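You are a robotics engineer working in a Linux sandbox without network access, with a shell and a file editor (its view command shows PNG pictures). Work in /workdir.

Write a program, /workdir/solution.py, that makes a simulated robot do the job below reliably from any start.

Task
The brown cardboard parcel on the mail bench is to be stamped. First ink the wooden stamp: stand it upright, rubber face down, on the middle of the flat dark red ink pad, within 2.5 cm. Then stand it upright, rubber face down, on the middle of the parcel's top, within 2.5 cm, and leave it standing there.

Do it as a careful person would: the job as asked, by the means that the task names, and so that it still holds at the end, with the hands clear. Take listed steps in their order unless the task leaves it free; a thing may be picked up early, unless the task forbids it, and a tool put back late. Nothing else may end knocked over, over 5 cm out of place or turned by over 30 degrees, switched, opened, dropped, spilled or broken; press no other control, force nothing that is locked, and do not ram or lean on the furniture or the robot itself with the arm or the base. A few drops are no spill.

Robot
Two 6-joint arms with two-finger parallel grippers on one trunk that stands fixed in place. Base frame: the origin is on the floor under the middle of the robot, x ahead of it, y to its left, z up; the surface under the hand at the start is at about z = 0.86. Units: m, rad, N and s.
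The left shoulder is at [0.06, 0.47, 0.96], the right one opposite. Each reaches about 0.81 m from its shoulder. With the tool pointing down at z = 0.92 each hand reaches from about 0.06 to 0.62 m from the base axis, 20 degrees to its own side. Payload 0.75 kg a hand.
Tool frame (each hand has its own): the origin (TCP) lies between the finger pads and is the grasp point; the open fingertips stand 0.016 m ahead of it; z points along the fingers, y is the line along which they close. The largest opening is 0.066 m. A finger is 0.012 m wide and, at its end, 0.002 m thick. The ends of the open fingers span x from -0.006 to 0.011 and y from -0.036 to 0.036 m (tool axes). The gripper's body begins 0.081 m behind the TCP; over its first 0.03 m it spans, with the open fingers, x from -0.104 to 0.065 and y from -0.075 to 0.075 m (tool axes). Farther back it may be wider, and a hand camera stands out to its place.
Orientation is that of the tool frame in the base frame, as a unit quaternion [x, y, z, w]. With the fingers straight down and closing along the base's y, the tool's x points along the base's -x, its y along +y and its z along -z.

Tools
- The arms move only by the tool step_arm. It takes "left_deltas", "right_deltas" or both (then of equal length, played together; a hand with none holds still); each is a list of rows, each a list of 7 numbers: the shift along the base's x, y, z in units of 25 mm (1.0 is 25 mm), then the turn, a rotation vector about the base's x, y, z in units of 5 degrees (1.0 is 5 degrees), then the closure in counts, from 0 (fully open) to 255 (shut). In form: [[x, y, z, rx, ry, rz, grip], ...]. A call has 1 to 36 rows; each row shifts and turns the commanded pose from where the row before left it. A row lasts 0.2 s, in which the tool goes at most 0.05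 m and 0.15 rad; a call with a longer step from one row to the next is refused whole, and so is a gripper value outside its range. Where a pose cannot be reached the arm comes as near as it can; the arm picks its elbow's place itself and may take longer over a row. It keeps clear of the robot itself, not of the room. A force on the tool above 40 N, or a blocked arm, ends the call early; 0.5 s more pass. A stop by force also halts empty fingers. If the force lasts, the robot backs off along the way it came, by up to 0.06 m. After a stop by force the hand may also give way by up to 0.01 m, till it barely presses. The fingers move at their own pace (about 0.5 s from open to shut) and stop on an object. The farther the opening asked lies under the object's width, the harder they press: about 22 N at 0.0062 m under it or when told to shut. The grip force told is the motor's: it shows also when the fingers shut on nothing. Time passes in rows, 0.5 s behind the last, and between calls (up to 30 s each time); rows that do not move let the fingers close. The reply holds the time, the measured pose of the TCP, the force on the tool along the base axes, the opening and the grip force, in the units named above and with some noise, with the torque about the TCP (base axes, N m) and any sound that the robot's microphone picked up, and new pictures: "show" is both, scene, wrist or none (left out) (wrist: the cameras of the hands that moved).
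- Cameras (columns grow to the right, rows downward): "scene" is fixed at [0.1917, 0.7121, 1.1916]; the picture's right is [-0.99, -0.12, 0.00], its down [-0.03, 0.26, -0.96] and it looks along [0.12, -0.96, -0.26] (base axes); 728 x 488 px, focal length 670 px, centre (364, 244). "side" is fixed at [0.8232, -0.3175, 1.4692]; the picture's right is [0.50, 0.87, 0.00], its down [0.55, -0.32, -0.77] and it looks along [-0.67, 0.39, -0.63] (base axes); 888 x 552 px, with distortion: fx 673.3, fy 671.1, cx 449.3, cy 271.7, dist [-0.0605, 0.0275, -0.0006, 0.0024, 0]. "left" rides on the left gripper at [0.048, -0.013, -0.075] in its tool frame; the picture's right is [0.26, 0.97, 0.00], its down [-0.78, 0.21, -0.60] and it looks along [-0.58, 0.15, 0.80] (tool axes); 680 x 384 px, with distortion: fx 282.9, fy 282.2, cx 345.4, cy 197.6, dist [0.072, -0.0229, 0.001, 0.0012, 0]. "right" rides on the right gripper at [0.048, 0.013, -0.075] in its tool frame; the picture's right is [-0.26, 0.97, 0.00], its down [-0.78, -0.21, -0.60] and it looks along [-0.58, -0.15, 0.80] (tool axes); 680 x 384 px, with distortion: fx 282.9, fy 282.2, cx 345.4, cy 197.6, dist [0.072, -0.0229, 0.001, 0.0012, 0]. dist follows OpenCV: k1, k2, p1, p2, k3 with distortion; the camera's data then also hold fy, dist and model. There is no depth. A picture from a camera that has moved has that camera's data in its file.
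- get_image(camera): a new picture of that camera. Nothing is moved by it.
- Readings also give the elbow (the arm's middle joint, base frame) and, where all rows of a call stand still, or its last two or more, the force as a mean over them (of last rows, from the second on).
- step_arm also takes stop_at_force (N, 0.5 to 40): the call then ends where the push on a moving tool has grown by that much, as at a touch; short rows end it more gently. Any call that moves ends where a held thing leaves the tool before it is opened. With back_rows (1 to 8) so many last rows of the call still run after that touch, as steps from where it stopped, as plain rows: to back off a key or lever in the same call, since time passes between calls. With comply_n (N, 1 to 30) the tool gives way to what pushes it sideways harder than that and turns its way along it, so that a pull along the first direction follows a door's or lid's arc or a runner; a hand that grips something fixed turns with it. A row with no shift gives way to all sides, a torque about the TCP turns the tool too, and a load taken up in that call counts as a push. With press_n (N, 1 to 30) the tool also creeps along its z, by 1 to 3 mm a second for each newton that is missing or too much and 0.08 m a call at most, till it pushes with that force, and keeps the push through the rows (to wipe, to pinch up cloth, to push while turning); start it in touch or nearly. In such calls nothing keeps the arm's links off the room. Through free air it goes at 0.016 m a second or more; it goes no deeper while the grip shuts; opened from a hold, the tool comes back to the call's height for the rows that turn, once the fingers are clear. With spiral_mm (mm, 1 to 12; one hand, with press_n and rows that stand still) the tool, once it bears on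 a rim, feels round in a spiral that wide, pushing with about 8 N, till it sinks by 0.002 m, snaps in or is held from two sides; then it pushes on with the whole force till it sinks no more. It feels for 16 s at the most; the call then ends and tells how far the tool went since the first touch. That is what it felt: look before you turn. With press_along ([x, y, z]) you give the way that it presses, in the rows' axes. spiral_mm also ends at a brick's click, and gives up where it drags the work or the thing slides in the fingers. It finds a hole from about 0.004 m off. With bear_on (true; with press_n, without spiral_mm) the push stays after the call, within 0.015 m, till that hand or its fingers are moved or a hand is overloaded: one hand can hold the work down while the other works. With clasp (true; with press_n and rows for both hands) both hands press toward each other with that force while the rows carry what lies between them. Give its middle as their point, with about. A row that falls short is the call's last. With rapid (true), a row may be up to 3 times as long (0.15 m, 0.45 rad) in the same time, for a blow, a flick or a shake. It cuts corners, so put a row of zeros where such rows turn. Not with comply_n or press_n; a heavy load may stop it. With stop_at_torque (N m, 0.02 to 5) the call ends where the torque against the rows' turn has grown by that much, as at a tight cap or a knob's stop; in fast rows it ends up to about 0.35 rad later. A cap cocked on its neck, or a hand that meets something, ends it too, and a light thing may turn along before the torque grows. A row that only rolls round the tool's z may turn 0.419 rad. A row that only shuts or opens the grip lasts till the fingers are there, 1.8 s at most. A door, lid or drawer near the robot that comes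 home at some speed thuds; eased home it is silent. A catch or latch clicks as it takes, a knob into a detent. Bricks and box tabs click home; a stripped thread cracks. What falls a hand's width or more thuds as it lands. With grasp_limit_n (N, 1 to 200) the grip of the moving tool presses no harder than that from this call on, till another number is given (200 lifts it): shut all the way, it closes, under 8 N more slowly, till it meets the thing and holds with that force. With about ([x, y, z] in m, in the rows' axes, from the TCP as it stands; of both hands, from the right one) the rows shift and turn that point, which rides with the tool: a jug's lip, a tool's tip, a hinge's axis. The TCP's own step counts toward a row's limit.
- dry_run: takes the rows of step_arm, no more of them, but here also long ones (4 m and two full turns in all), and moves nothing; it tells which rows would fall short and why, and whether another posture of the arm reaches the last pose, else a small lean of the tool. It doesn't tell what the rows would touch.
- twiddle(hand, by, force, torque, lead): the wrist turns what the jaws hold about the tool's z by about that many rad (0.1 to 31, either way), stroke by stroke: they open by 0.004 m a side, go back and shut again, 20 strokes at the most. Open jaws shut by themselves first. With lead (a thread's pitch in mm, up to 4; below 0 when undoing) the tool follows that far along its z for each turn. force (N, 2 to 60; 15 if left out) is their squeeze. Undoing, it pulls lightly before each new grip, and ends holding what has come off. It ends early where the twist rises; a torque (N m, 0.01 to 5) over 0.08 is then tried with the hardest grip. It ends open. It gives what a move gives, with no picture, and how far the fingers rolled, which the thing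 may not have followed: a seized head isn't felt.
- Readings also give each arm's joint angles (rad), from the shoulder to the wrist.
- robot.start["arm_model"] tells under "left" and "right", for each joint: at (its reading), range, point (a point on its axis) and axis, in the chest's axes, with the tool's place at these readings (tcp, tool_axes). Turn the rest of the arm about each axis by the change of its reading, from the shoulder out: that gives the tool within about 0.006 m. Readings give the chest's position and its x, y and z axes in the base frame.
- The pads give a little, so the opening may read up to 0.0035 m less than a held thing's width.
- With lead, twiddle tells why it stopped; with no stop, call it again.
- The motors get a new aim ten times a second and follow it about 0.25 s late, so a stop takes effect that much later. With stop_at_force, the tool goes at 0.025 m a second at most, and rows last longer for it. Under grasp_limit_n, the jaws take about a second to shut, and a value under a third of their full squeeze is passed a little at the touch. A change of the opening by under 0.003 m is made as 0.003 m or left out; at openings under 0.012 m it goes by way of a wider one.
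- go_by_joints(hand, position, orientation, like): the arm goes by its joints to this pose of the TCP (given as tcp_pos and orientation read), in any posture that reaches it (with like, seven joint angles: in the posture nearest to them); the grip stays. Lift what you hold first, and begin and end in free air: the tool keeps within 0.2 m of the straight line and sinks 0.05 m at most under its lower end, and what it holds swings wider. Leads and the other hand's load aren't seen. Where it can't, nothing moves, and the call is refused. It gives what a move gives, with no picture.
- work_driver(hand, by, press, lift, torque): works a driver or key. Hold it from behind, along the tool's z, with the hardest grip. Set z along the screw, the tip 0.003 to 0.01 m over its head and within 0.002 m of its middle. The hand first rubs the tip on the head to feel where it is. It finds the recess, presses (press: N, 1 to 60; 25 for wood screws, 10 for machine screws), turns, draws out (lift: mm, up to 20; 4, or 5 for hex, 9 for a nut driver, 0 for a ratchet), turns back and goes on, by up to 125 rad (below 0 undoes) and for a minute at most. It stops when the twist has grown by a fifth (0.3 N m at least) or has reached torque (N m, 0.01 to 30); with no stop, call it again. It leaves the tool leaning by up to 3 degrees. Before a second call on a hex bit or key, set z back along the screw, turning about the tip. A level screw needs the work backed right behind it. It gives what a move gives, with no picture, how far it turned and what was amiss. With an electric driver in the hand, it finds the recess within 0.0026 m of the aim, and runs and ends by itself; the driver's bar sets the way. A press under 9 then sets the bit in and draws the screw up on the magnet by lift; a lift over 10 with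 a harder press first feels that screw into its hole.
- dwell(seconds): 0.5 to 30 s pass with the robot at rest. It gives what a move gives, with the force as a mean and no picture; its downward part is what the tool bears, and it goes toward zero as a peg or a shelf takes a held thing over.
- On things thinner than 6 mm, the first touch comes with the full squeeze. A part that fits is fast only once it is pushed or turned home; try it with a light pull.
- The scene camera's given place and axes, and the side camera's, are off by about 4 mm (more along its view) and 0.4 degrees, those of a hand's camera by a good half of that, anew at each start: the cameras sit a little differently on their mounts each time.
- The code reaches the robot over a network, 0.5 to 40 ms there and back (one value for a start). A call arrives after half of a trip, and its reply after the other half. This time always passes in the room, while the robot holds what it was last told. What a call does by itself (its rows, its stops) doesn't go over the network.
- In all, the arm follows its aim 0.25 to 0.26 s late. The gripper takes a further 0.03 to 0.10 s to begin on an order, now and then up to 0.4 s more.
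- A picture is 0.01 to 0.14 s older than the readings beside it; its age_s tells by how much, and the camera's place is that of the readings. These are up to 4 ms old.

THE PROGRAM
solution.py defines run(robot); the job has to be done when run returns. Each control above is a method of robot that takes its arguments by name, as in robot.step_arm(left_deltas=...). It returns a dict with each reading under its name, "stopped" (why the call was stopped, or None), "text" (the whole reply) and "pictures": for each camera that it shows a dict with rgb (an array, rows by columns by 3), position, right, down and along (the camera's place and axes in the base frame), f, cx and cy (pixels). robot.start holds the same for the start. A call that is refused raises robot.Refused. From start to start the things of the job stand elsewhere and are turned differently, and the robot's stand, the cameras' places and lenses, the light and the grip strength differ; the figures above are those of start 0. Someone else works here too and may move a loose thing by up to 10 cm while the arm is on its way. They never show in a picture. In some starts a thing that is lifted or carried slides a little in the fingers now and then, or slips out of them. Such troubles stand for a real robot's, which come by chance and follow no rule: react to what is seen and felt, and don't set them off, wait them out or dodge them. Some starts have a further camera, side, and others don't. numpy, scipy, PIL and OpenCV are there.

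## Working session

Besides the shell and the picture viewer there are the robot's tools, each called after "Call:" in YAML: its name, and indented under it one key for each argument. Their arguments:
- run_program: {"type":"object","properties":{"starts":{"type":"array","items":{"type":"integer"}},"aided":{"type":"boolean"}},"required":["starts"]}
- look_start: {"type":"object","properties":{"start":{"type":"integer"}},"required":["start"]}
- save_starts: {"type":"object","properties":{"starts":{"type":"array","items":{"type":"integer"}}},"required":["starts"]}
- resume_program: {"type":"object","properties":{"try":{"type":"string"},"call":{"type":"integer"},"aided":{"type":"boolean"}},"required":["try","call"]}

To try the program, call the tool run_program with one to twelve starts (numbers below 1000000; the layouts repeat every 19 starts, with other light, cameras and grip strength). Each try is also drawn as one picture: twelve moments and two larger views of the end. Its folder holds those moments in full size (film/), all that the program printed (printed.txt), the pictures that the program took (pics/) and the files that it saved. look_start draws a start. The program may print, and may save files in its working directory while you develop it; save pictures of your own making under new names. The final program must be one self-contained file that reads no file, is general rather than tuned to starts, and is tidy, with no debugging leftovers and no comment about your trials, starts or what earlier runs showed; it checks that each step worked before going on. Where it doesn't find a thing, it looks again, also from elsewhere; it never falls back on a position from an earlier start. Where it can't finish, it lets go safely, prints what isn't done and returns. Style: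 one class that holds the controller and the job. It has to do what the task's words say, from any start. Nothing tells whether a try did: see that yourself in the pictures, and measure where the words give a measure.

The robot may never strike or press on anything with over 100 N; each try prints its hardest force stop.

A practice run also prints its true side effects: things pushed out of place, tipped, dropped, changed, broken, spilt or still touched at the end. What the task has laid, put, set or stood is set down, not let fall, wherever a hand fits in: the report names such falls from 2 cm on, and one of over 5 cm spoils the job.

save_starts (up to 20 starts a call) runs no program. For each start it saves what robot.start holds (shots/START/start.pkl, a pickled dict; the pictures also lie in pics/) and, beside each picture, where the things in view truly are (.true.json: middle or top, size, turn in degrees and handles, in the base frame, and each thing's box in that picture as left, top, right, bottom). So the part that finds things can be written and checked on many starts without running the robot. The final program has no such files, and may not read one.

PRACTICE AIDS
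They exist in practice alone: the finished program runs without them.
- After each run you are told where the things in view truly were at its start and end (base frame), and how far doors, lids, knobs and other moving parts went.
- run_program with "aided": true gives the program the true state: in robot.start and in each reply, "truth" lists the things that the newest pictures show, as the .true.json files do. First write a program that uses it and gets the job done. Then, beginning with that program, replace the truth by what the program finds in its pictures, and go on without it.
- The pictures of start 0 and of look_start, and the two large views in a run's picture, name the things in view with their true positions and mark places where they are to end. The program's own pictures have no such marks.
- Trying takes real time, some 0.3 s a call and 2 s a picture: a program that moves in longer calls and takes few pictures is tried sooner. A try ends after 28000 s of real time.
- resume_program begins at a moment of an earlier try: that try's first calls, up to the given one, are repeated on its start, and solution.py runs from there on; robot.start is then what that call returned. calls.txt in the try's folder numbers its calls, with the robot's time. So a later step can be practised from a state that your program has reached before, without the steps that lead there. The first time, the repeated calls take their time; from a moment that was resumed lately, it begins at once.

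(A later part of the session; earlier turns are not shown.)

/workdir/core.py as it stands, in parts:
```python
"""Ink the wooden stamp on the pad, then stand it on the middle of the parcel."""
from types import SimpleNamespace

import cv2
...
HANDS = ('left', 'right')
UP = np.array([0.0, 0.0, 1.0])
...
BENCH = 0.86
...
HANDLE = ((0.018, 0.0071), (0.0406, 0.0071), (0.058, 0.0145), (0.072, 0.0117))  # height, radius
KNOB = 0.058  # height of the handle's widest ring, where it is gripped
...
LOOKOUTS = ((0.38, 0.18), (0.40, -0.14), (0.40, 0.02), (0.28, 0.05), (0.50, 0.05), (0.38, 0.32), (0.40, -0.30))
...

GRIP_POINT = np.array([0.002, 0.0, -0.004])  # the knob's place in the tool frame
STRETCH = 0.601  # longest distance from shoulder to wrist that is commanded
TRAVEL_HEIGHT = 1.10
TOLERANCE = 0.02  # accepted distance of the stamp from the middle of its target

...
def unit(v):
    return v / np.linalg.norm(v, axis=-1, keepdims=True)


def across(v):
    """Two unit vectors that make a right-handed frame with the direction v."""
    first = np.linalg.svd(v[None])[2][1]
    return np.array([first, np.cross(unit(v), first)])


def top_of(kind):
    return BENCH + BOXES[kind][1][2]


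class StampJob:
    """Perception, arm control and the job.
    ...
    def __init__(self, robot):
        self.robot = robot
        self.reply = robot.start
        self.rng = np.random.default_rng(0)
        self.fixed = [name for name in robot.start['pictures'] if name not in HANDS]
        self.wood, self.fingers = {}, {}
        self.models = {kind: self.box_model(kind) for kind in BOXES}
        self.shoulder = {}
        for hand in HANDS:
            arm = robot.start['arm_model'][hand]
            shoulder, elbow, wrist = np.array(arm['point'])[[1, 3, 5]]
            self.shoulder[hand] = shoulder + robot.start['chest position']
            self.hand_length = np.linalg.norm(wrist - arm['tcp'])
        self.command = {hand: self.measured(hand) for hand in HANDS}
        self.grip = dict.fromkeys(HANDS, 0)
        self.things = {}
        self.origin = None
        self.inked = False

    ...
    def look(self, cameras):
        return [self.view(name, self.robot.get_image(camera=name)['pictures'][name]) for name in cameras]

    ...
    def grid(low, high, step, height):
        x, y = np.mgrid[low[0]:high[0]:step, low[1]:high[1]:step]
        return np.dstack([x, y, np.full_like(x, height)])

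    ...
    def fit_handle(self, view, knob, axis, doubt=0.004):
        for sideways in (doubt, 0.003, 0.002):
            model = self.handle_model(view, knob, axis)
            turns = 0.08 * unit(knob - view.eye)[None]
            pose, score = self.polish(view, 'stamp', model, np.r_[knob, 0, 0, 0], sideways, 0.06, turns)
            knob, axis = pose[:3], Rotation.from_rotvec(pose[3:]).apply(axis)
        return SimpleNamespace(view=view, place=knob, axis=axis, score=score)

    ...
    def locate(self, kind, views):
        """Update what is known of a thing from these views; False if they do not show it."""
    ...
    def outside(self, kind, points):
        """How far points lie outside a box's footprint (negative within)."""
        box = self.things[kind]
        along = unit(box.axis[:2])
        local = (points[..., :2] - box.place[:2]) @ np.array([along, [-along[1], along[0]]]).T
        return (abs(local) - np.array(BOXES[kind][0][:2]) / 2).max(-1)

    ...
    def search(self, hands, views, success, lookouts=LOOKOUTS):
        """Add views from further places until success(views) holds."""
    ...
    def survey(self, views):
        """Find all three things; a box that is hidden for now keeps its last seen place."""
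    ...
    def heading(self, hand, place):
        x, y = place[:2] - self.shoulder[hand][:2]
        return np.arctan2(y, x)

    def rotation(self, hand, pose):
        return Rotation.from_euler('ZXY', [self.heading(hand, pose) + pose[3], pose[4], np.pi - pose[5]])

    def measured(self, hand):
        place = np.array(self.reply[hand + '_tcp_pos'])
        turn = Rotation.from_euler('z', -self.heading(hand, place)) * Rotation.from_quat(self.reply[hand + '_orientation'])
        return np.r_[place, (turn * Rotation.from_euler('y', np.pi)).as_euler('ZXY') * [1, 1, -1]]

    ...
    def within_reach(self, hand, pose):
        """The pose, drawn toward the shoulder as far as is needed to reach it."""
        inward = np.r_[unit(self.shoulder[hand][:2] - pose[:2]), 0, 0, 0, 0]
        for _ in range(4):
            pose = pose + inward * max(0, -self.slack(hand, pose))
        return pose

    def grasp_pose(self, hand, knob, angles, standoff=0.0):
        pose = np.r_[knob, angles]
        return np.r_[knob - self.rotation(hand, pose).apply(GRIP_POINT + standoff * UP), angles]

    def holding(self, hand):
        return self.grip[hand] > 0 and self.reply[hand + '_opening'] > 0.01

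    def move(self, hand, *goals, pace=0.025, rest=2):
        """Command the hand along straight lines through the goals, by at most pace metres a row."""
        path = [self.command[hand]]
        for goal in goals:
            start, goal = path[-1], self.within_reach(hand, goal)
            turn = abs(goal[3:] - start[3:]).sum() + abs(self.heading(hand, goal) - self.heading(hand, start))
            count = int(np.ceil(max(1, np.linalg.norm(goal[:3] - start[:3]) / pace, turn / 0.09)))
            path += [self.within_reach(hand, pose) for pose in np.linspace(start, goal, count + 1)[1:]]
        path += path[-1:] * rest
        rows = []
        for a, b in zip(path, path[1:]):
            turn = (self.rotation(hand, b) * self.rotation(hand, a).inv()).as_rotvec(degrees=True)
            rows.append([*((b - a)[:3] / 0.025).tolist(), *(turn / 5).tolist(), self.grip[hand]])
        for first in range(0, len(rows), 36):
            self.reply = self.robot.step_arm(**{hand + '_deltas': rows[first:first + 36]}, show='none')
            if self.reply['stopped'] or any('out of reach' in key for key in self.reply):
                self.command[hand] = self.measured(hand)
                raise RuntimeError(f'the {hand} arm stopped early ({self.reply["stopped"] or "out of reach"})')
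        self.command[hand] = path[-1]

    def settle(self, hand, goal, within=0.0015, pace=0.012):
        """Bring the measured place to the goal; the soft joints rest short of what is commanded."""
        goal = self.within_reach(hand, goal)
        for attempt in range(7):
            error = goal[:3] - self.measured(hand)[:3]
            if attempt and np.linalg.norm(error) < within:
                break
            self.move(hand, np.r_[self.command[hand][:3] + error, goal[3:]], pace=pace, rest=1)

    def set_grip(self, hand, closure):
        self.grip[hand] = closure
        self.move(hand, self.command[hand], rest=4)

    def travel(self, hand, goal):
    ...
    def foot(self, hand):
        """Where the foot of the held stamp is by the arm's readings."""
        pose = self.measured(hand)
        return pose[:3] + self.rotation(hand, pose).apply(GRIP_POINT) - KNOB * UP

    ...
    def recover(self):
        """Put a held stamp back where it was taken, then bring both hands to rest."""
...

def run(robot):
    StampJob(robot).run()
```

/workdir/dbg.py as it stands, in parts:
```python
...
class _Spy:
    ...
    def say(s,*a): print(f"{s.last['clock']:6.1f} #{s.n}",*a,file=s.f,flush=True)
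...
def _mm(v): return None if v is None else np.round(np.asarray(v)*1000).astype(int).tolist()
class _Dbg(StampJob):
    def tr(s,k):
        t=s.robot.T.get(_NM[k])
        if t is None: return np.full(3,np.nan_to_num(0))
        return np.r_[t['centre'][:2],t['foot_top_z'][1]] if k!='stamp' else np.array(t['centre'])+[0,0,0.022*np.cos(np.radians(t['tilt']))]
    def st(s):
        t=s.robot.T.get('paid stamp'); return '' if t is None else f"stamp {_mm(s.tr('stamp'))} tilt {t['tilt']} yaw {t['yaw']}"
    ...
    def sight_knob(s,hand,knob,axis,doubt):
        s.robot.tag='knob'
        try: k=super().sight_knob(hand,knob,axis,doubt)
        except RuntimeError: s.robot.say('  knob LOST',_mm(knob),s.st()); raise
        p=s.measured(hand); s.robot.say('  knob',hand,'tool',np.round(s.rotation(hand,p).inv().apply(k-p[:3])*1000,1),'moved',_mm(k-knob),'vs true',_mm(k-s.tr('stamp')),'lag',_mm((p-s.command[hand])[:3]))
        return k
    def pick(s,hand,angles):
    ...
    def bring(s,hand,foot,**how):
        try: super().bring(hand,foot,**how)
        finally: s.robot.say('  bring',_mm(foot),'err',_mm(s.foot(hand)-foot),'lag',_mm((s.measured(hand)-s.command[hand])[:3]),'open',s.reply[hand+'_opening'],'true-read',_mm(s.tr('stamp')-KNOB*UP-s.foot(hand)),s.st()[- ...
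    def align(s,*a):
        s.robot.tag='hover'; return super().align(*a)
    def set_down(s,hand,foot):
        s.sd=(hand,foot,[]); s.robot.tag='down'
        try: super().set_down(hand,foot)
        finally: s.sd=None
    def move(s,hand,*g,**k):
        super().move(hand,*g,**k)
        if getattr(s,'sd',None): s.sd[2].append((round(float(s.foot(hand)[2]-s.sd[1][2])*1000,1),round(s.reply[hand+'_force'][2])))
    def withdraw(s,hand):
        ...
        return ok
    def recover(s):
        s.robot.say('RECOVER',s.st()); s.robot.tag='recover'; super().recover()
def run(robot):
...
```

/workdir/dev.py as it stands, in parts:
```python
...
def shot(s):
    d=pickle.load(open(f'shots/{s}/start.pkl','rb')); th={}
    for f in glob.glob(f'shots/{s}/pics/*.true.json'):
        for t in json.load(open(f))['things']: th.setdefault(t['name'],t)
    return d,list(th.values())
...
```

```bash
cd /workdir && python - <<'E'
s=open('core.py').read()
a=s.index("    def grasp_pose(self"); b=s.index("def run(robot):")
new='''    def grasp_pose(self, hand, knob, angles, standoff=0.0):
        pose = np.r_[knob, angles]
        return np.r_[knob - self.rotation(hand, pose).apply(self.grip_point + standoff * UP), angles]

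    def holding(self, hand):
        return self.grip[hand] > 0 and self.reply[hand + '_opening'] > 0.01

    def path(self, hand, goals, pace):
        """Poses, one a row, on straight lines through the goals; closer together where the elbow is nearly straight."""
        path = [self.command[hand]]
        for goal in goals:
            line = np.array([self.within_reach(hand, pose) for pose in np.linspace(path[-1], self.within_reach(hand, goal), 40)])
            bend = [2 * np.arccos(min(1, (STRETCH - self.slack(hand, pose)) / self.arm_length)) for pose in line]
            turn = abs(np.diff(line[:, 3:], axis=0)).sum(1) + abs(np.diff([self.heading(hand, pose) for pose in line]))
            effort = np.max([np.linalg.norm(np.diff(line[:, :3], axis=0), axis=1) / pace, turn / 0.09, abs(np.diff(bend)) / 0.07], 0)
            effort = np.r_[0, np.cumsum(effort + 1e-6)]
            marks = np.linspace(0, effort[-1], int(effort[-1]) + 2)[1:]
            path += list(np.transpose([np.interp(marks, effort, column) for column in line.T]))
        return path

    def move(self, hand, *goals, pace=0.025, rest=2):
        """Command the hand through the goals, by at most pace metres a row, and rest for some rows."""
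        path = self.path(hand, goals, pace)
        path += path[-1:] * rest
        stops = 0
        while len(path) > 1:
            rows = []
            for a, b in zip(path, path[1:37]):
                turn = (self.rotation(hand, b) * self.rotation(hand, a).inv()).as_rotvec(degrees=True)
                rows.append([*((b - a)[:3] / 0.025).tolist(), *(turn / 5).tolist(), self.grip[hand]])
            self.reply = self.robot.step_arm(**{hand + '_deltas': rows}, show='none')
            stopped = self.reply['stopped'] or next((key for key in self.reply if 'out of reach' in key), None)
            if not stopped:
                path = path[len(rows):]
                self.command[hand] = path[0]
                continue
            # A stretched arm reads its own friction as a large level force; after such a stop it goes on.
            pose = self.command[hand] = self.measured(hand)
            row = re.search(r'row (\\d+).*force on the tool', stopped)
            stops += 1
            if not row or stops > 4 or self.slack(hand, pose) > 0.09 or abs(self.reply[hand + '_force'][2]) > 15:
                raise RuntimeError(f'the {hand} arm did not get through: {stopped}')
            path = self.path(hand, [path[int(row[1])]], 0.04) + path[int(row[1]) + 1:]

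    def settle(self, hand, goal, within=0.0015, pace=0.012):
        """Bring the measured place to the goal; the soft joints rest short of what is commanded."""
        for attempt in range(7):
            lag = (self.command[hand] - self.measured(hand))[:3]
            aim = self.within_reach(hand, np.r_[goal[:3] + lag, goal[3:]])
            if attempt and np.linalg.norm((aim - self.command[hand])[:3]) < within:
                break
            self.move(hand, aim, pace=pace, rest=1)

    def set_grip(self, hand, closure):
        self.grip[hand] = closure
        self.move(hand, self.command[hand], rest=4)

    def travel(self, hand, goal):
        """Go to a pose over the top of everything on the bench, swinging the hand only while it hangs straight."""
        start, end = (np.r_[pose[:2], max(pose[2], TRAVEL_HEIGHT), pose[3:]] for pose in (self.command[hand], goal))
        straight = [pose * [1, 1, 1, 1, 1, 0] for pose in (start, end)] if abs(start[3] - end[3]) > 0.3 else []
        self.move(hand, start, *straight, end, goal)

    def rest_pose(self, hand):
        x, y, z = self.shoulder[hand]
        return np.array([x + 0.2, y - 0.1 * np.sign(y), z + 0.17, 0, 0, 0])

    def park(self, hand):
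        if not np.allclose(self.command[hand], self.rest_pose(hand)):
            self.travel(hand, self.rest_pose(hand))

    def reset(self, hand):
        """From free air, go to the rest pose by the joints, which makes the commanded pose exactly known."""
        pose = self.rest_pose(hand)
        self.reply = self.robot.go_by_joints(hand=hand, position=pose[:3].tolist(), like=self.usual_posture[hand],
                                             orientation=self.rotation(hand, pose).as_quat().tolist())
        self.command[hand] = pose

    def aim(self, hand, point):
        """Place an empty hand so that its camera shows the point in the gap between the fingers."""
        way = point[:2] - self.shoulder[hand][:2]
        distance = np.linalg.norm(way)
        radius = np.clip(distance - 0.24, 0.2, 0.5)
        tilt = np.arctan2(distance - radius + 0.06, TRAVEL_HEIGHT + 0.06 - point[2]) - np.radians(36)
        self.travel(hand, np.r_[self.shoulder[hand][:2] + unit(way) * radius, TRAVEL_HEIGHT, 0, 0, tilt])

    # Planning

    def clearance(self, hand, knob, angles):
        """The least distance of the open gripper's sides from bench and parcel as it comes up to a knob."""
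        corners = np.vstack([GRIPPER * [1, side, 1] - back * UP for side in (-1, 1) for back in (0, 0.03)])
        pose = self.grasp_pose(hand, knob, angles)
        points = pose[:3] + self.rotation(hand, pose).apply(corners)
        from_parcel = np.maximum(self.outside('parcel', points), points[:, 2] - top_of('parcel'))
        return min(from_parcel.min(), points[:, 2].min() - BENCH)

    def plan(self, knob, goal):
        """The hand and angles that best suit the standing stamp's knob both where it is and at its goal, if any do."""
        options = []
        for hand in HANDS:
            for tilt in np.radians(np.arange(8, 71, 2)):
                angles = np.array([0, 0, tilt])
                at_pick, at_put = (self.slack(hand, self.grasp_pose(hand, end + 0.02 * UP, angles)) for end in (knob, goal))
                clearance = min(self.clearance(hand, end, angles) for end in (knob, goal))
                if at_pick > 0.006 and at_put > -SHORT and clearance > -0.005:
                    cost = tilt + 25 * max(0, 0.025 - min(at_pick, at_put)) + 60 * max(0, 0.018 - clearance)
                    options.append(SimpleNamespace(cost=cost, hand=hand, angles=angles))
        return min(options, key=lambda option: option.cost, default=None)

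    def swing_along(self, hand, knob, axis):
        return (np.arctan2(axis[1], axis[0]) - self.heading(hand, knob) + np.pi) % (2 * np.pi) - np.pi

    def plan_lying(self, stamp):
        """A grip across the lying stamp's knob, if possible with the fingers leaning toward its foot."""
        options = []
        for hand in HANDS:
            swing = self.swing_along(hand, stamp.place, stamp.axis)
            for skew in np.radians([0, -10, 10, -25, 25, -40, 40]):
                for tilt in np.radians(np.arange(-34, 35, 4)):
                    angles = np.array([swing + skew, 0, tilt])
                    slack = self.slack(hand, self.grasp_pose(hand, stamp.place, angles))
                    clearance = self.clearance(hand, stamp.place, angles)
                    raises = tilt < -0.1 and abs(skew) < 0.2
                    if slack > 0.008 and abs(angles[0]) < 2.95 and clearance > -0.01:
                        cost = (abs(tilt + 0.45) if raises else 2 + abs(tilt)) + 2 * abs(skew) + 0.1 * abs(angles[0])
                        cost += 25 * max(0, 0.025 - slack) + 150 * max(0, 0.012 - clearance)
                        options.append(SimpleNamespace(cost=cost, hand=hand, angles=angles, raises=raises))
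        return min(options, key=lambda option: option.cost, default=None)

    def free_spot(self, hand, angles, rise):
        """A knob's place over the bench between the arms, with room from pad and parcel for stamp and hand."""
        spots = self.grid((0.28, -0.12), (0.41, 0.13), 0.02, BENCH + rise).reshape(-1, 3)
        room = np.minimum(self.outside('parcel', spots) - 0.03, self.outside('pad', spots))
        clearance = np.array([self.clearance(hand, spot, angles) for spot in spots])
        merit = np.minimum(room, 0.08) + 3 * np.minimum(clearance, 0.02) - 0.1 * abs(spots[:, 1]) - 0.1 * spots[:, 0]
        return spots[merit.argmax()]

    # Handling the stamp

    def sight_knob(self, hand, knob, axis, doubt):
        """Fit the handle, expected near this place, in the hand's own camera."""
        view, = self.look([hand])
        starts = knob + doubt * np.array([(0, 0), (1, 0), (-1, 0), (0, 1), (0, -1)]) @ across(knob - view.eye)
        fit = max((self.fit_handle(view, start, axis, 0.6 * doubt) for start in starts), key=lambda fit: fit.score)
        if fit.score < 0.45 or np.linalg.norm(fit.place - knob) > 0.015 + 2 * doubt:
            raise RuntimeError('the stamp is not where it was seen')
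        return fit

    def pick(self, hand, angles):
        """Close in on the knob under the hand's own camera and grip it."""
        stamp = self.things['stamp']
        knob, axis = stamp.place, UP if stamp.upright else unit(stamp.axis * [1, 1, 0])
        self.park(other(hand))
        self.travel(hand, self.grasp_pose(hand, knob, angles - [0, 0, np.clip(angles[2] - 0.5, 0, 0.5)], 0.09))
        fit = self.sight_knob(hand, knob, axis, 0.02)
        if not stamp.upright:
            turn = np.arcsin(np.cross(axis, unit(fit.axis * [1, 1, 0]))[2])
            axis, angles = fit.axis, np.clip(angles + [turn, 0, 0], -3, 3)
        for standoff, doubt in ((0.06, 0.015), (0.032, 0.006)):
            self.settle(hand, self.grasp_pose(hand, fit.place, angles, standoff), within=0.003)
            fit = self.sight_knob(hand, fit.place, axis, doubt)
        for _ in range(4):
            self.settle(hand, self.grasp_pose(hand, fit.place, angles), pace=0.008)
            fit = self.sight_knob(hand, fit.place, axis, 0.004)
            miss = self.rotation(hand, self.command[hand]).inv().apply(fit.place - self.knob(hand))
            miss = np.linalg.norm(miss * [1, 1, 0.5])
            if miss < 0.0025:
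                break
        if miss > 0.006:
            raise RuntimeError('the fingers did not get round the knob')
        self.set_grip(hand, 255)
        self.origin = SimpleNamespace(knob=self.knob(hand), angles=angles, placed=self.placed)
        self.placed = None
        if not self.holding(hand):
            raise RuntimeError('the fingers shut on nothing')

    def knob(self, hand):
        """Where a held knob is by the arm's readings."""
        pose = self.measured(hand)
        return pose[:3] + self.rotation(hand, pose).apply(self.grip_point)

    def check_held(self, hand):
        if not self.holding(hand):
            raise RuntimeError('the stamp slipped out of the fingers')

    def bring(self, hand, knob, **how):
        self.settle(hand, self.grasp_pose(hand, knob, self.command[hand][3:]), **how)
        self.check_held(hand)

    def carry(self, hand, goal, angles):
        """Lift the stamp clear of what lies on the way and take its knob over the goal, at these angles of the hand."""
        start = self.knob(hand)
        turning = abs(angles - self.command[hand][3:]).max() > 0.3
        high = turning or angles[2] > 0.85 or self.outside('parcel', np.linspace(start, goal, 20)).min() < 0.07
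        height = top_of('parcel' if high else 'pad') + KNOB + 0.035
        self.bring(hand, np.r_[start[:2], height], within=0.008)
        if turning:
            swing, pose = self.command[hand][3], np.r_[goal[:2], self.command[hand][2]]
            self.move(hand, np.r_[pose, swing, 0, 0], np.r_[pose, angles[0], 0, 0], np.r_[pose, angles], pace=0.02)
        else:
            self.move(hand, np.r_[self.command[hand][:3], angles], rest=0)
            self.bring(hand, np.r_[(start + goal)[:2] / 2, height], within=0.008, pace=0.02)
        self.bring(hand, np.r_[goal[:2], height], within=0.006, pace=0.02)

    def align(self, hand, kind):
        """Centre the held stamp just over a box, watched by the other hand and the fixed cameras.

        Returns where the knob has to go by this arm's readings, which are some way off the truth.
        """
        angles, spotter = self.command[hand][3:], other(hand)
        goal = self.things[kind].place + KNOB * UP
        self.aim(spotter, self.things[kind].place)
        for attempt in range(6):
            before = self.things[kind].place
            lookouts = before + np.array([(0, 0.07, 0), (0, -0.07, 0), (0.08, 0, 0), (-0.08, 0, 0)])
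            if not self.search([spotter], self.look(self.fixed + [spotter]), lambda seen: self.locate(kind, seen), lookouts):
                raise RuntimeError(f'the {kind} is not in sight')
            box, knob = self.things[kind], self.knob(hand)
            if np.linalg.norm(box.place - before) > 0.025:
                goal = box.place + KNOB * UP
            handles = [self.fit_handle(fit.view, fit.place + KNOB * UP + knob - goal, UP, 0.012) for fit in box.fits]
            offset = self.offset(kind, [fit for fit in handles if fit.score > 0.3], knob - goal, (0.015, 0.015, 0.006))
            if offset is not None:
                goal = knob - offset
            short = -self.slack(hand, self.grasp_pose(hand, goal + 0.02 * UP, angles))
            if short > SHORT + 0.002:
                raise RuntimeError(f'the {kind} is out of reach of the {hand} arm')
            miss = np.linalg.norm((knob - goal)[:2])
            if attempt and miss < 0.005 + max(0, short + 0.004) + 0.001 * attempt:
                return goal
            if miss > 0.03:
                self.carry(hand, goal, angles)
                self.aim(spotter, box.place)
            self.bring(hand, goal + 0.022 * UP, within=0.003)
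        raise RuntimeError(f'the stamp could not be centred over the {kind}')

    def set_down(self, hand, goal, placed):
        """Lower the stamp in small steps until it is borne, then let go and back away."""
        if self.knob(hand)[2] > goal[2] + 0.035:
            self.bring(hand, goal + 0.025 * UP, within=0.005)
        friction = []
        for _ in range(40):
            before = self.knob(hand)
            drift = np.clip((goal - before)[:2] / 2, -0.002, 0.002) * (before[2] > goal[2] + 0.003)
            self.move(hand, self.command[hand] + np.r_[drift, -0.003, 0, 0, 0], rest=1)
            self.check_held(hand)
            push, gap = self.reply[hand + '_force'][2], self.knob(hand)[2] - goal[2]
            if before[2] - self.knob(hand)[2] > 0.0015:
                friction.append(push)
            elif push > max(6, np.median(friction or [14])) + (3.5 if gap < 0.008 else 7):
                break
            if gap < -0.025:
                raise RuntimeError('there is nothing under the stamp')
        else:
            raise RuntimeError('the stamp did not come to rest')
        self.move(hand, self.command[hand] + [0, 0, 0.004, 0, 0, 0], rest=1)
        self.placed = placed
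        self.withdraw(hand)

    def withdraw(self, hand):
        """Open the fingers and draw them back and up."""
        if self.grip[hand]:
            self.set_grip(hand, 0)
        pose = self.command[hand]
        self.move(hand, pose + np.r_[0.03 * UP - 0.07 * self.rotation(hand, pose).apply(UP), 0, 0, 0], pace=0.01)

    def transfer(self, kind):
        """Stand the stamp on a box, or on the bench on the way there if no single arm reaches both."""
        self.grip_point = GRIP_STANDING
        knob, goal = self.things['stamp'].place, self.things[kind].place + KNOB * UP
        plan = self.plan(knob, goal)
        if plan is None:
            kind, goal = 'bench', self.free_spot(HANDS[int(knob[1] < 0)], (0, 0, 0.3), KNOB)
            plan = self.plan(knob, goal)
        if plan is None:
            raise RuntimeError('the stamp is out of reach')
        self.pick(plan.hand, plan.angles)
        if kind != 'parcel':
            self.locate('parcel', self.look(self.fixed))
        self.carry(plan.hand, goal, plan.angles)
        self.set_down(plan.hand, goal if kind == 'bench' else self.align(plan.hand, kind), kind)
        return goal

    def stand_up(self):
        """Turn a lying stamp upright with the wrist, or first lay it where that can be done."""
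        self.grip_point = GRIP_LYING
        plan = self.plan_lying(self.things['stamp'])
        if plan is None:
            raise RuntimeError('the lying stamp is out of reach')
        self.pick(plan.hand, plan.angles)
        swing, _, tilt = plan.angles
        if plan.raises:
            angles, rise = np.array([0, 0, min(tilt + np.pi / 2, np.radians(70))]), KNOB
        else:
            angles, rise = np.array([np.copysign(2.0, swing), 0, tilt]), HANDLE[2][1]
        goal = self.free_spot(plan.hand, angles, rise)
        self.carry(plan.hand, goal, angles)
        self.set_down(plan.hand, goal, None)
        return goal

    def stands_on(self, kind):
        """Whether the stamp was set down on a box and stands upright on its middle, judged in views that show both."""
        def offset():
            stamp = self.things['stamp']
            guess = np.r_[(stamp.place - self.things[kind].place)[:2], 0]
            return self.offset(kind, stamp.fits, guess, (0.03, 0.03, 0.001))

        if self.placed != kind or self.things['stamp'].on != kind:
            return False
        seen_together = offset() is not None or self.search(
            HANDS, [], lambda seen: self.locate(kind, seen) and self.locate('stamp', seen) and offset() is not None)
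        return seen_together and self.things['stamp'].upright and np.linalg.norm(offset()[:2]) < TOLERANCE

    def clear_hands(self):
        """Put a held stamp back where it was taken, then bring both hands to rest."""
        for hand in HANDS:
            if self.grip[hand]:
                self.move(hand, self.command[hand])
            if self.holding(hand):
                self.park(other(hand))
                self.carry(hand, self.origin.knob, self.origin.angles)
                self.set_down(hand, self.origin.knob, self.origin.placed)
        for hand in sorted(HANDS, key=lambda hand: self.command[hand][2]):
            if self.grip[hand] or self.command[hand][2] < TRAVEL_HEIGHT - 0.03:
                self.withdraw(hand)
            self.park(hand)
            self.reset(hand)

    # The job

    def advance(self, views):
        """Look, then do the next step. Returns where the stamp was taken, or None once the job is done."""
        self.survey(views)
        stamp = self.things['stamp']
        if not stamp.upright or (self.placed is None and stamp.on != 'parcel'):
            self.inked = False  # a stamp that has fallen is inked afresh
        if not stamp.upright:
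            return self.stand_up()
        self.inked = self.inked or self.stands_on('pad')
        if self.inked and self.stands_on('parcel'):
            return None
        return self.transfer('parcel' if self.inked else 'pad')

    def run(self):
        views = [self.view(name, picture) for name, picture in self.robot.start['pictures'].items()]
        place, upset, done = np.r_[LOOKOUTS[2], BENCH], True, False
        for attempt in range(14):
            try:
                if not attempt:
                    for hand in HANDS:
                        self.reset(hand)
                else:
                    if upset:
                        self.clear_hands()
                    for hand in sorted(HANDS, key=lambda hand: self.command[hand][2]):
                        self.aim(hand, place - 0.03 * UP)
                    views = self.look(self.fixed + list(HANDS))
                place, upset = self.advance(views), False
            except (RuntimeError, self.robot.Refused) as setback:
                print('Setback:', setback)
                lowest = min(HANDS, key=lambda hand: self.command[hand][2])
                if self.command[lowest][2] < TRAVEL_HEIGHT - 0.01:
                    place = np.r_[self.knob(lowest)[:2], BENCH + KNOB]
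                upset = True
            if place is None:
                done = True
                break
        for _ in range(3):
            try:
                self.clear_hands()
                break
            except (RuntimeError, self.robot.Refused) as setback:
                print('The hands are not clear:', setback)
        if done:
            print('Done: the inked stamp stands on the middle of the parcel.')
        else:
            print('Not done: the stamp', 'does not stand on the parcel.' if self.inked else 'is not inked, and the parcel not stamped.')


'''
s=s[:a]+new+s[b:]
s=s.replace("from types import SimpleNamespace\n","import re\nfrom types import SimpleNamespace\n")
s=s.replace("""GRIP_POINT = np.array([0.002, 0.0, -0.004])  # the knob's place in the tool frame
""","""# In the tool frame: where the knob is held, and points on one side of the open gripper.
GRIP_STANDING = np.array([0.002, 0.0, -0.004])
GRIP_LYING = np.array([0.002, 0.0, 0.006])
GRIPPER = np.array([(0, 0.036, 0), (0.012, 0.05, -0.02), (0.015, 0.065, -0.05), (0.03, 0.075, -0.08), (0.065, 0.03, -0.08),
                    (-0.104, 0.03, -0.08), (0.065, 0.03, -0.11), (0.05, 0.04, -0.16), (0.04, 0.04, -0.2)])
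""")
s=s.replace("TRAVEL_HEIGHT = 1.10\n","SHORT = 0.012  # how far short of a box's middle the reach may end\nTRAVEL_HEIGHT = 1.10\n")
s=s.replace("def top_of(kind):","def other(hand):\n    return HANDS[hand == 'left']\n\n\ndef top_of(kind):")
s=s.replace("""            self.hand_length = np.linalg.norm(wrist - arm['tcp'])
""","""            self.arm_length = np.linalg.norm(elbow - shoulder) + np.linalg.norm(wrist - elbow)
            self.hand_length = np.linalg.norm(wrist - arm['tcp'])
        self.usual_posture = {hand: robot.start[hand + '_joint angles'] for hand in HANDS}
""")
s=s.replace("""        self.things = {}
        self.origin = None
""","""        self.grip_point = GRIP_STANDING
        self.things = {}  # what was last seen of pad, parcel and stamp
        self.origin = None  # where and how the stamp was last taken
        self.placed = None  # what the stamp was last set down on, if it has not been lifted since
""")
open('core.py','w').write(s)
s=open('dbg.py').read()
s=s.replace("try: k=super().sight_knob(hand,knob,axis,doubt)","try: f=super().sight_knob(hand,knob,axis,doubt); k=f.place").replace("(p-s.command[hand])[:3]))\n        return k","(p-s.command[hand])[:3]),'sc %.2f'%f.score)\n        return f")
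s=s.replace("_mm(s.foot(hand)-foot)","_mm(s.knob(hand)-foot)").replace("_mm(s.tr('stamp')-KNOB*UP-s.foot(hand))","_mm(s.tr('stamp')-s.knob(hand))")
s=s.replace("def set_down(s,hand,foot):","def set_down(s,hand,foot,placed):").replace("super().set_down(hand,foot)","super().set_down(hand,foot,placed)").replace("s.foot(hand)[2]-s.sd","s.knob(hand)[2]-s.sd")
s=s.replace("def recover(s):","def clear_hands(s):").replace("super().recover()","super().clear_hands()")
s=s.replace("def run(robot):","""    drops=0
    def carry(s,hand,goal,angles):
        if DROP and s.drops<1 and (s.inked or DROP==2):
            s.drops+=1; r=np.random.default_rng(int(abs(s.robot.start['left_tcp_pos'][0])*1e4)); k=s.knob(hand)
            s.bring(hand,np.r_[k[:2],1.02],within=0.01); s.bring(hand,np.r_[(k+(goal-k)*r.uniform(0.25,0.6))[:2],1.02],within=0.01)
            s.move(hand,s.command[hand]+[0,0,0,0,r.uniform(-.3,.3),-r.uniform(0.5,.7) if angles[2]>0.6 else 0.5]); s.set_grip(hand,0); s.set_grip(hand,255); s.robot.say('### TESTDROP',s.st())
        super().carry(hand,goal,angles)
    def stand_up(s):
        s.robot.say('### STANDUP axis',np.round(s.things['stamp'].axis,2),s.st()); return super().stand_up()
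DROP=0
def run(robot):""")
open('dbg.py','w').write(s)
E
cat > mk.sh <<'E'
cat core.py dbg.py | sed "s/^DROP=0/DROP=${1:-0}/" > solution.py; python -c "import ast;ast.parse(open('solution.py').read())"
E
sh mk.sh 1; python - <<'E'
import time,numpy as np
from dev import *
from core import *
d,T=shot(0); j=StampJob(SimpleNamespace(start=d)); t=time.time(); p=j.path('left',[np.array([0.39,-0.226,1.02,0,0,1.2])],0.025); print(len(p),time.time()-t); print(np.round(np.abs(np.diff(p,axis=0)).max(0),3))
print(d['arm_model']['left']['range'])
E
```

```text
29 0.004735469818115234
[0.005 0.013 0.002 0.04  0.    0.046]
[[-3.05433, 3.05433], [-1.81514, 1.22173], [0.0, 0.0], [0.03491, 3.10669], [-3.05433, 3.05433], [-1.8326, 2.19911], [-3.05433, 3.05433]]
```

Call:
run_program:
  starts: [50,4,5,6]
  aided: true

```text
start 50: the program ran to its end; ended at 262 s after 190 calls; force stops 3, the hardest at 40 N; side effects: none; picture: runs/011_start50/film.png
truly, at the start (base frame, m): paid stamp middle [0.452, 0.016, 0.896], turned -90.0 degrees; ink pad middle [0.409, 0.236, 0.866], turned -9.0 degrees; parcel middle [0.39, -0.226, 0.895], turned -1.0 degrees; plastic card middle [0.515, 0.26, 0.861], turned -90.0 degrees; dog tracker middle [0.58, 0.16, 0.87], turned -10.0 degrees; colored pencil middle [0.52, -0.3, 0.864], turned -90.0 degrees; nickel coin middle [0.509, 0.37, 0.861], turned 123.0 degrees; plastic card middle [0.59, 0.26, 0.861], turned -91.0 degrees; colored pencil middle [0.56, -0.3, 0.864], turned -90.0 degrees; dime coin middle [0.51, 0.426, 0.861], turned 68.0 degrees; phone middle [0.63, 0.07, 0.865], turned -82.0 degrees; letter middle [0.63, -0.13, 0.861], turned -88.0 degrees; pencil sharpener crank middle [0.57, -0.41, 0.952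], turned to 0.0 degrees (shut 0.0, open 360.0); quarter coin middle [0.512, 0.459, 0.861], turned -90.0 degrees
truly, at the end (base frame, m): paid stamp middle [0.392, -0.22, 0.966], turned -107.0 degrees; ink pad middle [0.408, 0.237, 0.866], turned -9.0 degrees; parcel middle [0.39, -0.226, 0.895], turned -1.0 degrees; pencil sharpener crank middle [0.57, -0.41, 0.952], turned to 0.0 degrees (shut 0.0, open 360.0); nickel coin middle [0.509, 0.37, 0.861], turned 123.0 degrees; dime coin middle [0.51, 0.426, 0.861], turned 68.0 degrees; colored pencil middle [0.52, -0.3, 0.864], turned -90.0 degrees; quarter coin middle [0.512, 0.459, 0.861], turned -90.0 degrees; plastic card middle [0.515, 0.26, 0.861], turned -90.0 degrees; quarter coin middle [0.516, 0.506, 0.861], turned 67.0 degrees; colored pencil middle [0.56, -0.3, 0.864], turned -90.0 degrees; penny coin middle [0.577, 0.426, 0.861], turned 119.0 degrees; quarter coin middle [0.574, 0.464, 0.861], turned 1.0 degrees; plastic card middle [0.59, 0.26, 0.861], turned -91.0 degrees; gadget drawer middle [0.386, -0.215, 0.735], slid to 0.0 (shut 0.0, open 0.336); penny coin middle [0.577, 0.508, 0.861], turned 45.0 degrees
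truly, parts that move: pencil sharpener crank turns from 0 (shut) to 360 (open) degrees: 0 at the start, 0 to 0 on the way, 0 at the end; weather radio crank turns from 0 (shut) to 360 (open) degrees: 0 at the start, 0 to 0 on the way, 0 at the end; weather radio switch slides from 0 (shut) to 32 (open) mm: 0 at the start, 0 to 0 on the way, 0 at the end; coin counter clear button slides from 0 (shut) to 2 (open) mm: -0 at the start, -0 to -0 on the way, -0 at the end; coin counter count button slides from 0 (shut) to 2 (open) mm: -0 at the start, -0 to -0 on the way, -0 at the end; coin counter drawer slides from 0 (shut) to 70 (open) mm: 0 at the start, 0 to 0 on the way, 0 at the end; battery tester test button slides from 0 (shut) to 2 (open) mm: -0 at the start, -0 to -0 on the way, -0 at the end; coin hopper floor turns from 0 (shut) to 75 (open) degrees: -0 at the start, -0 to -0 on the way, -0 at the end
pad true offset [5, 11] t 79.5
Setback: the left arm did not get through: left hand out of reach, approached as far as the arm can
Setback: the left arm did not get through: left hand out of reach, approached as far as the arm can
Setback: the left arm did not get through: left hand out of reach, approached as far as the arm can
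Setback: the left arm did not get through: left hand out of reach, approached as far as the arm can
parcel true offset [2, 6] t 248.1
Done: the inked stamp stands on the middle of the parcel.

start 4: the program ran to its end; ended at 655 s after 370 calls; force stops 0; side effects: none; picture: runs/011_start4/film.png
truly, at the start (base frame, m): paid stamp middle [0.324, 0.175, 0.896], turned -90.0 degrees; ink pad middle [0.367, 0.272, 0.866], turned -8.0 degrees; parcel middle [0.423, 0.011, 0.895], turned -17.0 degrees; plastic card middle [0.515, 0.26, 0.861], turned -90.0 degrees; nickel coin middle [0.509, 0.37, 0.861], turned 123.0 degrees; dime coin middle [0.51, 0.426, 0.861], turned 68.0 degrees; quarter coin middle [0.512, 0.459, 0.861], turned -90.0 degrees; plastic card middle [0.59, 0.26, 0.861], turned -91.0 degrees; stationery drawer middle [0.386, 0.195, 0.735], slid to 0.0 (shut 0.0, open 0.336); dog tracker middle [0.58, 0.16, 0.87], turned -10.0 degrees; quarter coin middle [0.515, 0.507, 0.861], turned 67.0 degrees; penny coin middle [0.577, 0.426, 0.861], turned 119.0 degrees; quarter coin middle [0.574, 0.464, 0.861], turned 1.0 degrees; gadget drawer middle [0.386, -0.215, 0.735], slid to 0.0 (shut 0.0, open 0.336); colored pencil middle [0.52, -0.3, 0.864], turned -90.0 degrees; phone middle [0.63, 0.07, 0.865], turned -82.0 degrees
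truly, at the end (base frame, m): paid stamp middle [0.423, 0.011, 0.966], turned 37.0 degrees; ink pad middle [0.369, 0.274, 0.866], turned -7.0 degrees; parcel middle [0.423, 0.011, 0.895], turned -17.0 degrees; pencil sharpener crank middle [0.57, -0.41, 0.952], turned to 0.0 degrees (shut 0.0, open 360.0); nickel coin middle [0.509, 0.37, 0.861], turned 123.0 degrees; dime coin middle [0.51, 0.426, 0.861], turned 68.0 degrees; colored pencil middle [0.52, -0.3, 0.864], turned -90.0 degrees; quarter coin middle [0.512, 0.459, 0.861], turned -90.0 degrees; plastic card middle [0.515, 0.26, 0.861], turned -90.0 degrees; quarter coin middle [0.515, 0.507, 0.861], turned 67.0 degrees; colored pencil middle [0.56, -0.3, 0.864], turned -90.0 degrees; penny coin middle [0.577, 0.426, 0.861], turned 119.0 degrees; quarter coin middle [0.574, 0.464, 0.861], turned 1.0 degrees; gadget drawer middle [0.386, -0.215, 0.735], slid to 0.0 (shut 0.0, open 0.336); plastic card middle [0.59, 0.26, 0.861], turned -91.0 degrees; penny coin middle [0.577, 0.508, 0.861], turned 45.0 degrees
truly, parts that move: stationery drawer slides from 0 (shut) to 336 (open) mm: 0 at the start, 0 to 0 on the way, 0 at the end; gadget drawer slides from 0 (shut) to 336 (open) mm: 0 at the start, 0 to 0 on the way, 0 at the end; pencil sharpener crank turns from 0 (shut) to 360 (open) degrees: 0 at the start, 0 to 0 on the way, 0 at the end; weather radio crank turns from 0 (shut) to 360 (open) degrees: 0 at the start, 0 to 0 on the way, 0 at the end; weather radio switch slides from 0 (shut) to 32 (open) mm: 0 at the start, 0 to 0 on the way, 0 at the end
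pad true offset [2, 2] t 61.0
Setback: the stamp slipped out of the fingers
Setback: the stamp is not where it was seen
Setback: the stamp is not where it was seen
Setback: the stamp is not where it was seen
Setback: the stamp is not where it was seen
Setback: the stamp is not where it was seen
Setback: the stamp is not where it was seen
pad true offset [2, 3] t 569.6
parcel true offset [0, 0] t 640.6
Done: the inked stamp stands on the middle of the parcel.

start 5: the program ran to its end; ended at 756 s after 313 calls; force stops 0; side effects: paid stamp tipped; paid stamp was dropped, not set down; paid stamp was let fall 11 cm into its place; picture: runs/011_start5/film.png
truly, at the start (base frame, m): paid stamp middle [0.495, -0.018, 0.896], turned -90.0 degrees; ink pad middle [0.331, 0.135, 0.866], turned -53.0 degrees; parcel middle [0.454, -0.183, 0.895], turned -109.0 degrees; colored pencil middle [0.57, -0.3, 0.864], turned -90.0 degrees; gadget drawer middle [0.436, -0.215, 0.735], slid to 0.0 (shut 0.0, open 0.336); colored pencil middle [0.61, -0.3, 0.864], turned -90.0 degrees; plastic card middle [0.565, 0.26, 0.861], turned -90.0 degrees; pencil sharpener crank middle [0.62, -0.41, 0.952], turned to 0.0 degrees (shut 0.0, open 360.0); stationery drawer middle [0.436, 0.195, 0.735], slid to 0.0 (shut 0.0, open 0.336); letter middle [0.68, -0.13, 0.861], turned -88.0 degrees; dog tracker middle [0.63, 0.16, 0.87], turned -10.0 degrees
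truly, at the end (base frame, m): paid stamp middle [0.485, 0.101, 0.883], turned 71.0 degrees; ink pad middle [0.331, 0.135, 0.866], turned -53.0 degrees; parcel middle [0.454, -0.183, 0.895], turned -109.0 degrees; nickel coin middle [0.559, 0.37, 0.861], turned 123.0 degrees; dime coin middle [0.56, 0.426, 0.861], turned 68.0 degrees; pencil sharpener crank middle [0.62, -0.41, 0.952], turned to 0.0 degrees (shut 0.0, open 360.0); quarter coin middle [0.562, 0.459, 0.861], turned -90.0 degrees; colored pencil middle [0.57, -0.3, 0.864], turned -90.0 degrees; plastic card middle [0.565, 0.26, 0.861], turned -90.0 degrees; quarter coin middle [0.565, 0.507, 0.861], turned 67.0 degrees; colored pencil middle [0.61, -0.3, 0.864], turned -90.0 degrees
truly, parts that move: gadget drawer slides from 0 (shut) to 336 (open) mm: 0 at the start, 0 to 0 on the way, 0 at the end; pencil sharpener crank turns from 0 (shut) to 360 (open) degrees: 0 at the start, 0 to 0 on the way, 0 at the end; stationery drawer slides from 0 (shut) to 336 (open) mm: 0 at the start, 0 to 0 on the way, 0 at the end; weather radio crank turns from 0 (shut) to 360 (open) degrees: 0 at the start, 0 to 0 on the way, 0 at the end
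pad true offset [0, -2] t 80.1
Setback: the stamp slipped out of the fingers
Setback: the stamp is not where it was seen
Setback: the stamp is not where it was seen
Setback: the stamp is not where it was seen
Setback: the stamp is not where it was seen
Setback: the stamp is not where it was seen
Setback: the stamp is not where it was seen
Setback: the stamp is not where it was seen
Setback: the stamp is not where it was seen
Setback: the stamp is not where it was seen
Setback: the stamp is not where it was seen
Setback: the stamp is not where it was seen
Setback: the stamp is not where it was seen
Not done: the stamp is not inked, and the parcel not stamped.

start 6: the program ran to its end; ended at 514 s after 343 calls; force stops 0; side effects: none; picture: runs/011_start6/film.png
truly, at the start (base frame, m): paid stamp middle [0.409, -0.011, 0.896], turned -90.0 degrees; ink pad middle [0.404, 0.134, 0.866], turned 102.0 degrees; parcel middle [0.401, -0.199, 0.895], turned 97.0 degrees; colored pencil middle [0.52, -0.3, 0.864], turned -90.0 degrees; plastic card middle [0.515, 0.26, 0.861], turned -90.0 degrees; dog tracker middle [0.58, 0.16, 0.87], turned -10.0 degrees; colored pencil middle [0.56, -0.3, 0.864], turned -90.0 degrees; stationery drawer middle [0.386, 0.195, 0.735], slid to 0.0 (shut 0.0, open 0.336); pencil sharpener crank middle [0.57, -0.41, 0.952], turned to 0.0 degrees (shut 0.0, open 360.0); letter middle [0.63, -0.13, 0.861], turned -88.0 degrees; phone middle [0.63, 0.07, 0.865], turned -82.0 degrees; plastic card middle [0.59, 0.26, 0.861], turned -91.0 degrees; nickel coin middle [0.509, 0.37, 0.861], turned 123.0 degrees
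truly, at the end (base frame, m): paid stamp middle [0.401, -0.202, 0.966], turned -26.0 degrees; ink pad middle [0.403, 0.134, 0.866], turned 102.0 degrees; parcel middle [0.401, -0.2, 0.895], turned 97.0 degrees; nickel coin middle [0.509, 0.37, 0.861], turned 123.0 degrees; pencil sharpener crank middle [0.57, -0.41, 0.952], turned to 0.0 degrees (shut 0.0, open 360.0); quarter coin middle [0.512, 0.459, 0.861], turned -90.0 degrees; colored pencil middle [0.52, -0.3, 0.864], turned -90.0 degrees; plastic card middle [0.515, 0.26, 0.861], turned -90.0 degrees; quarter coin middle [0.516, 0.506, 0.861], turned 67.0 degrees; colored pencil middle [0.56, -0.3, 0.864], turned -90.0 degrees; quarter coin middle [0.574, 0.464, 0.861], turned 1.0 degrees; plastic card middle [0.59, 0.26, 0.861], turned -91.0 degrees; stationery drawer middle [0.386, 0.195, 0.735], slid to 0.0 (shut 0.0, open 0.336); alkaline battery middle [0.527, 0.624, 0.867], turned -101.0 degrees
truly, parts that move: stationery drawer slides from 0 (shut) to 336 (open) mm: 0 at the start, 0 to 0 on the way, 0 at the end; pencil sharpener crank turns from 0 (shut) to 360 (open) degrees: 0 at the start, 0 to 0 on the way, 0 at the end; weather radio crank turns from 0 (shut) to 360 (open) degrees: 0 at the start, 0 to 0 on the way, 0 at the end; weather radio switch slides from 0 (shut) to 32 (open) mm: 0 at the start, 0 to 0 on the way, 0 at the end; gadget drawer slides from 0 (shut) to 336 (open) mm: 0 at the start, 0 to 0 on the way, 0 at the end; coin counter clear button slides from 0 (shut) to 2 (open) mm: -0 at the start, -0 to -0 on the way, -0 at the end
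pad true offset [1, -1] t 62.2
Setback: the stamp slipped out of the fingers
Setback: the left arm did not get through: stopped in row 8 (left hand): the held thing left the tool; the commanded pose is now the measured one
Setback: the left arm did not get through: left hand out of reach, approached as far as the arm can
pad true offset [-2, -4] t 428.8
parcel true offset [0, -2] t 500.6
Done: the inked stamp stands on the middle of the parcel.
```

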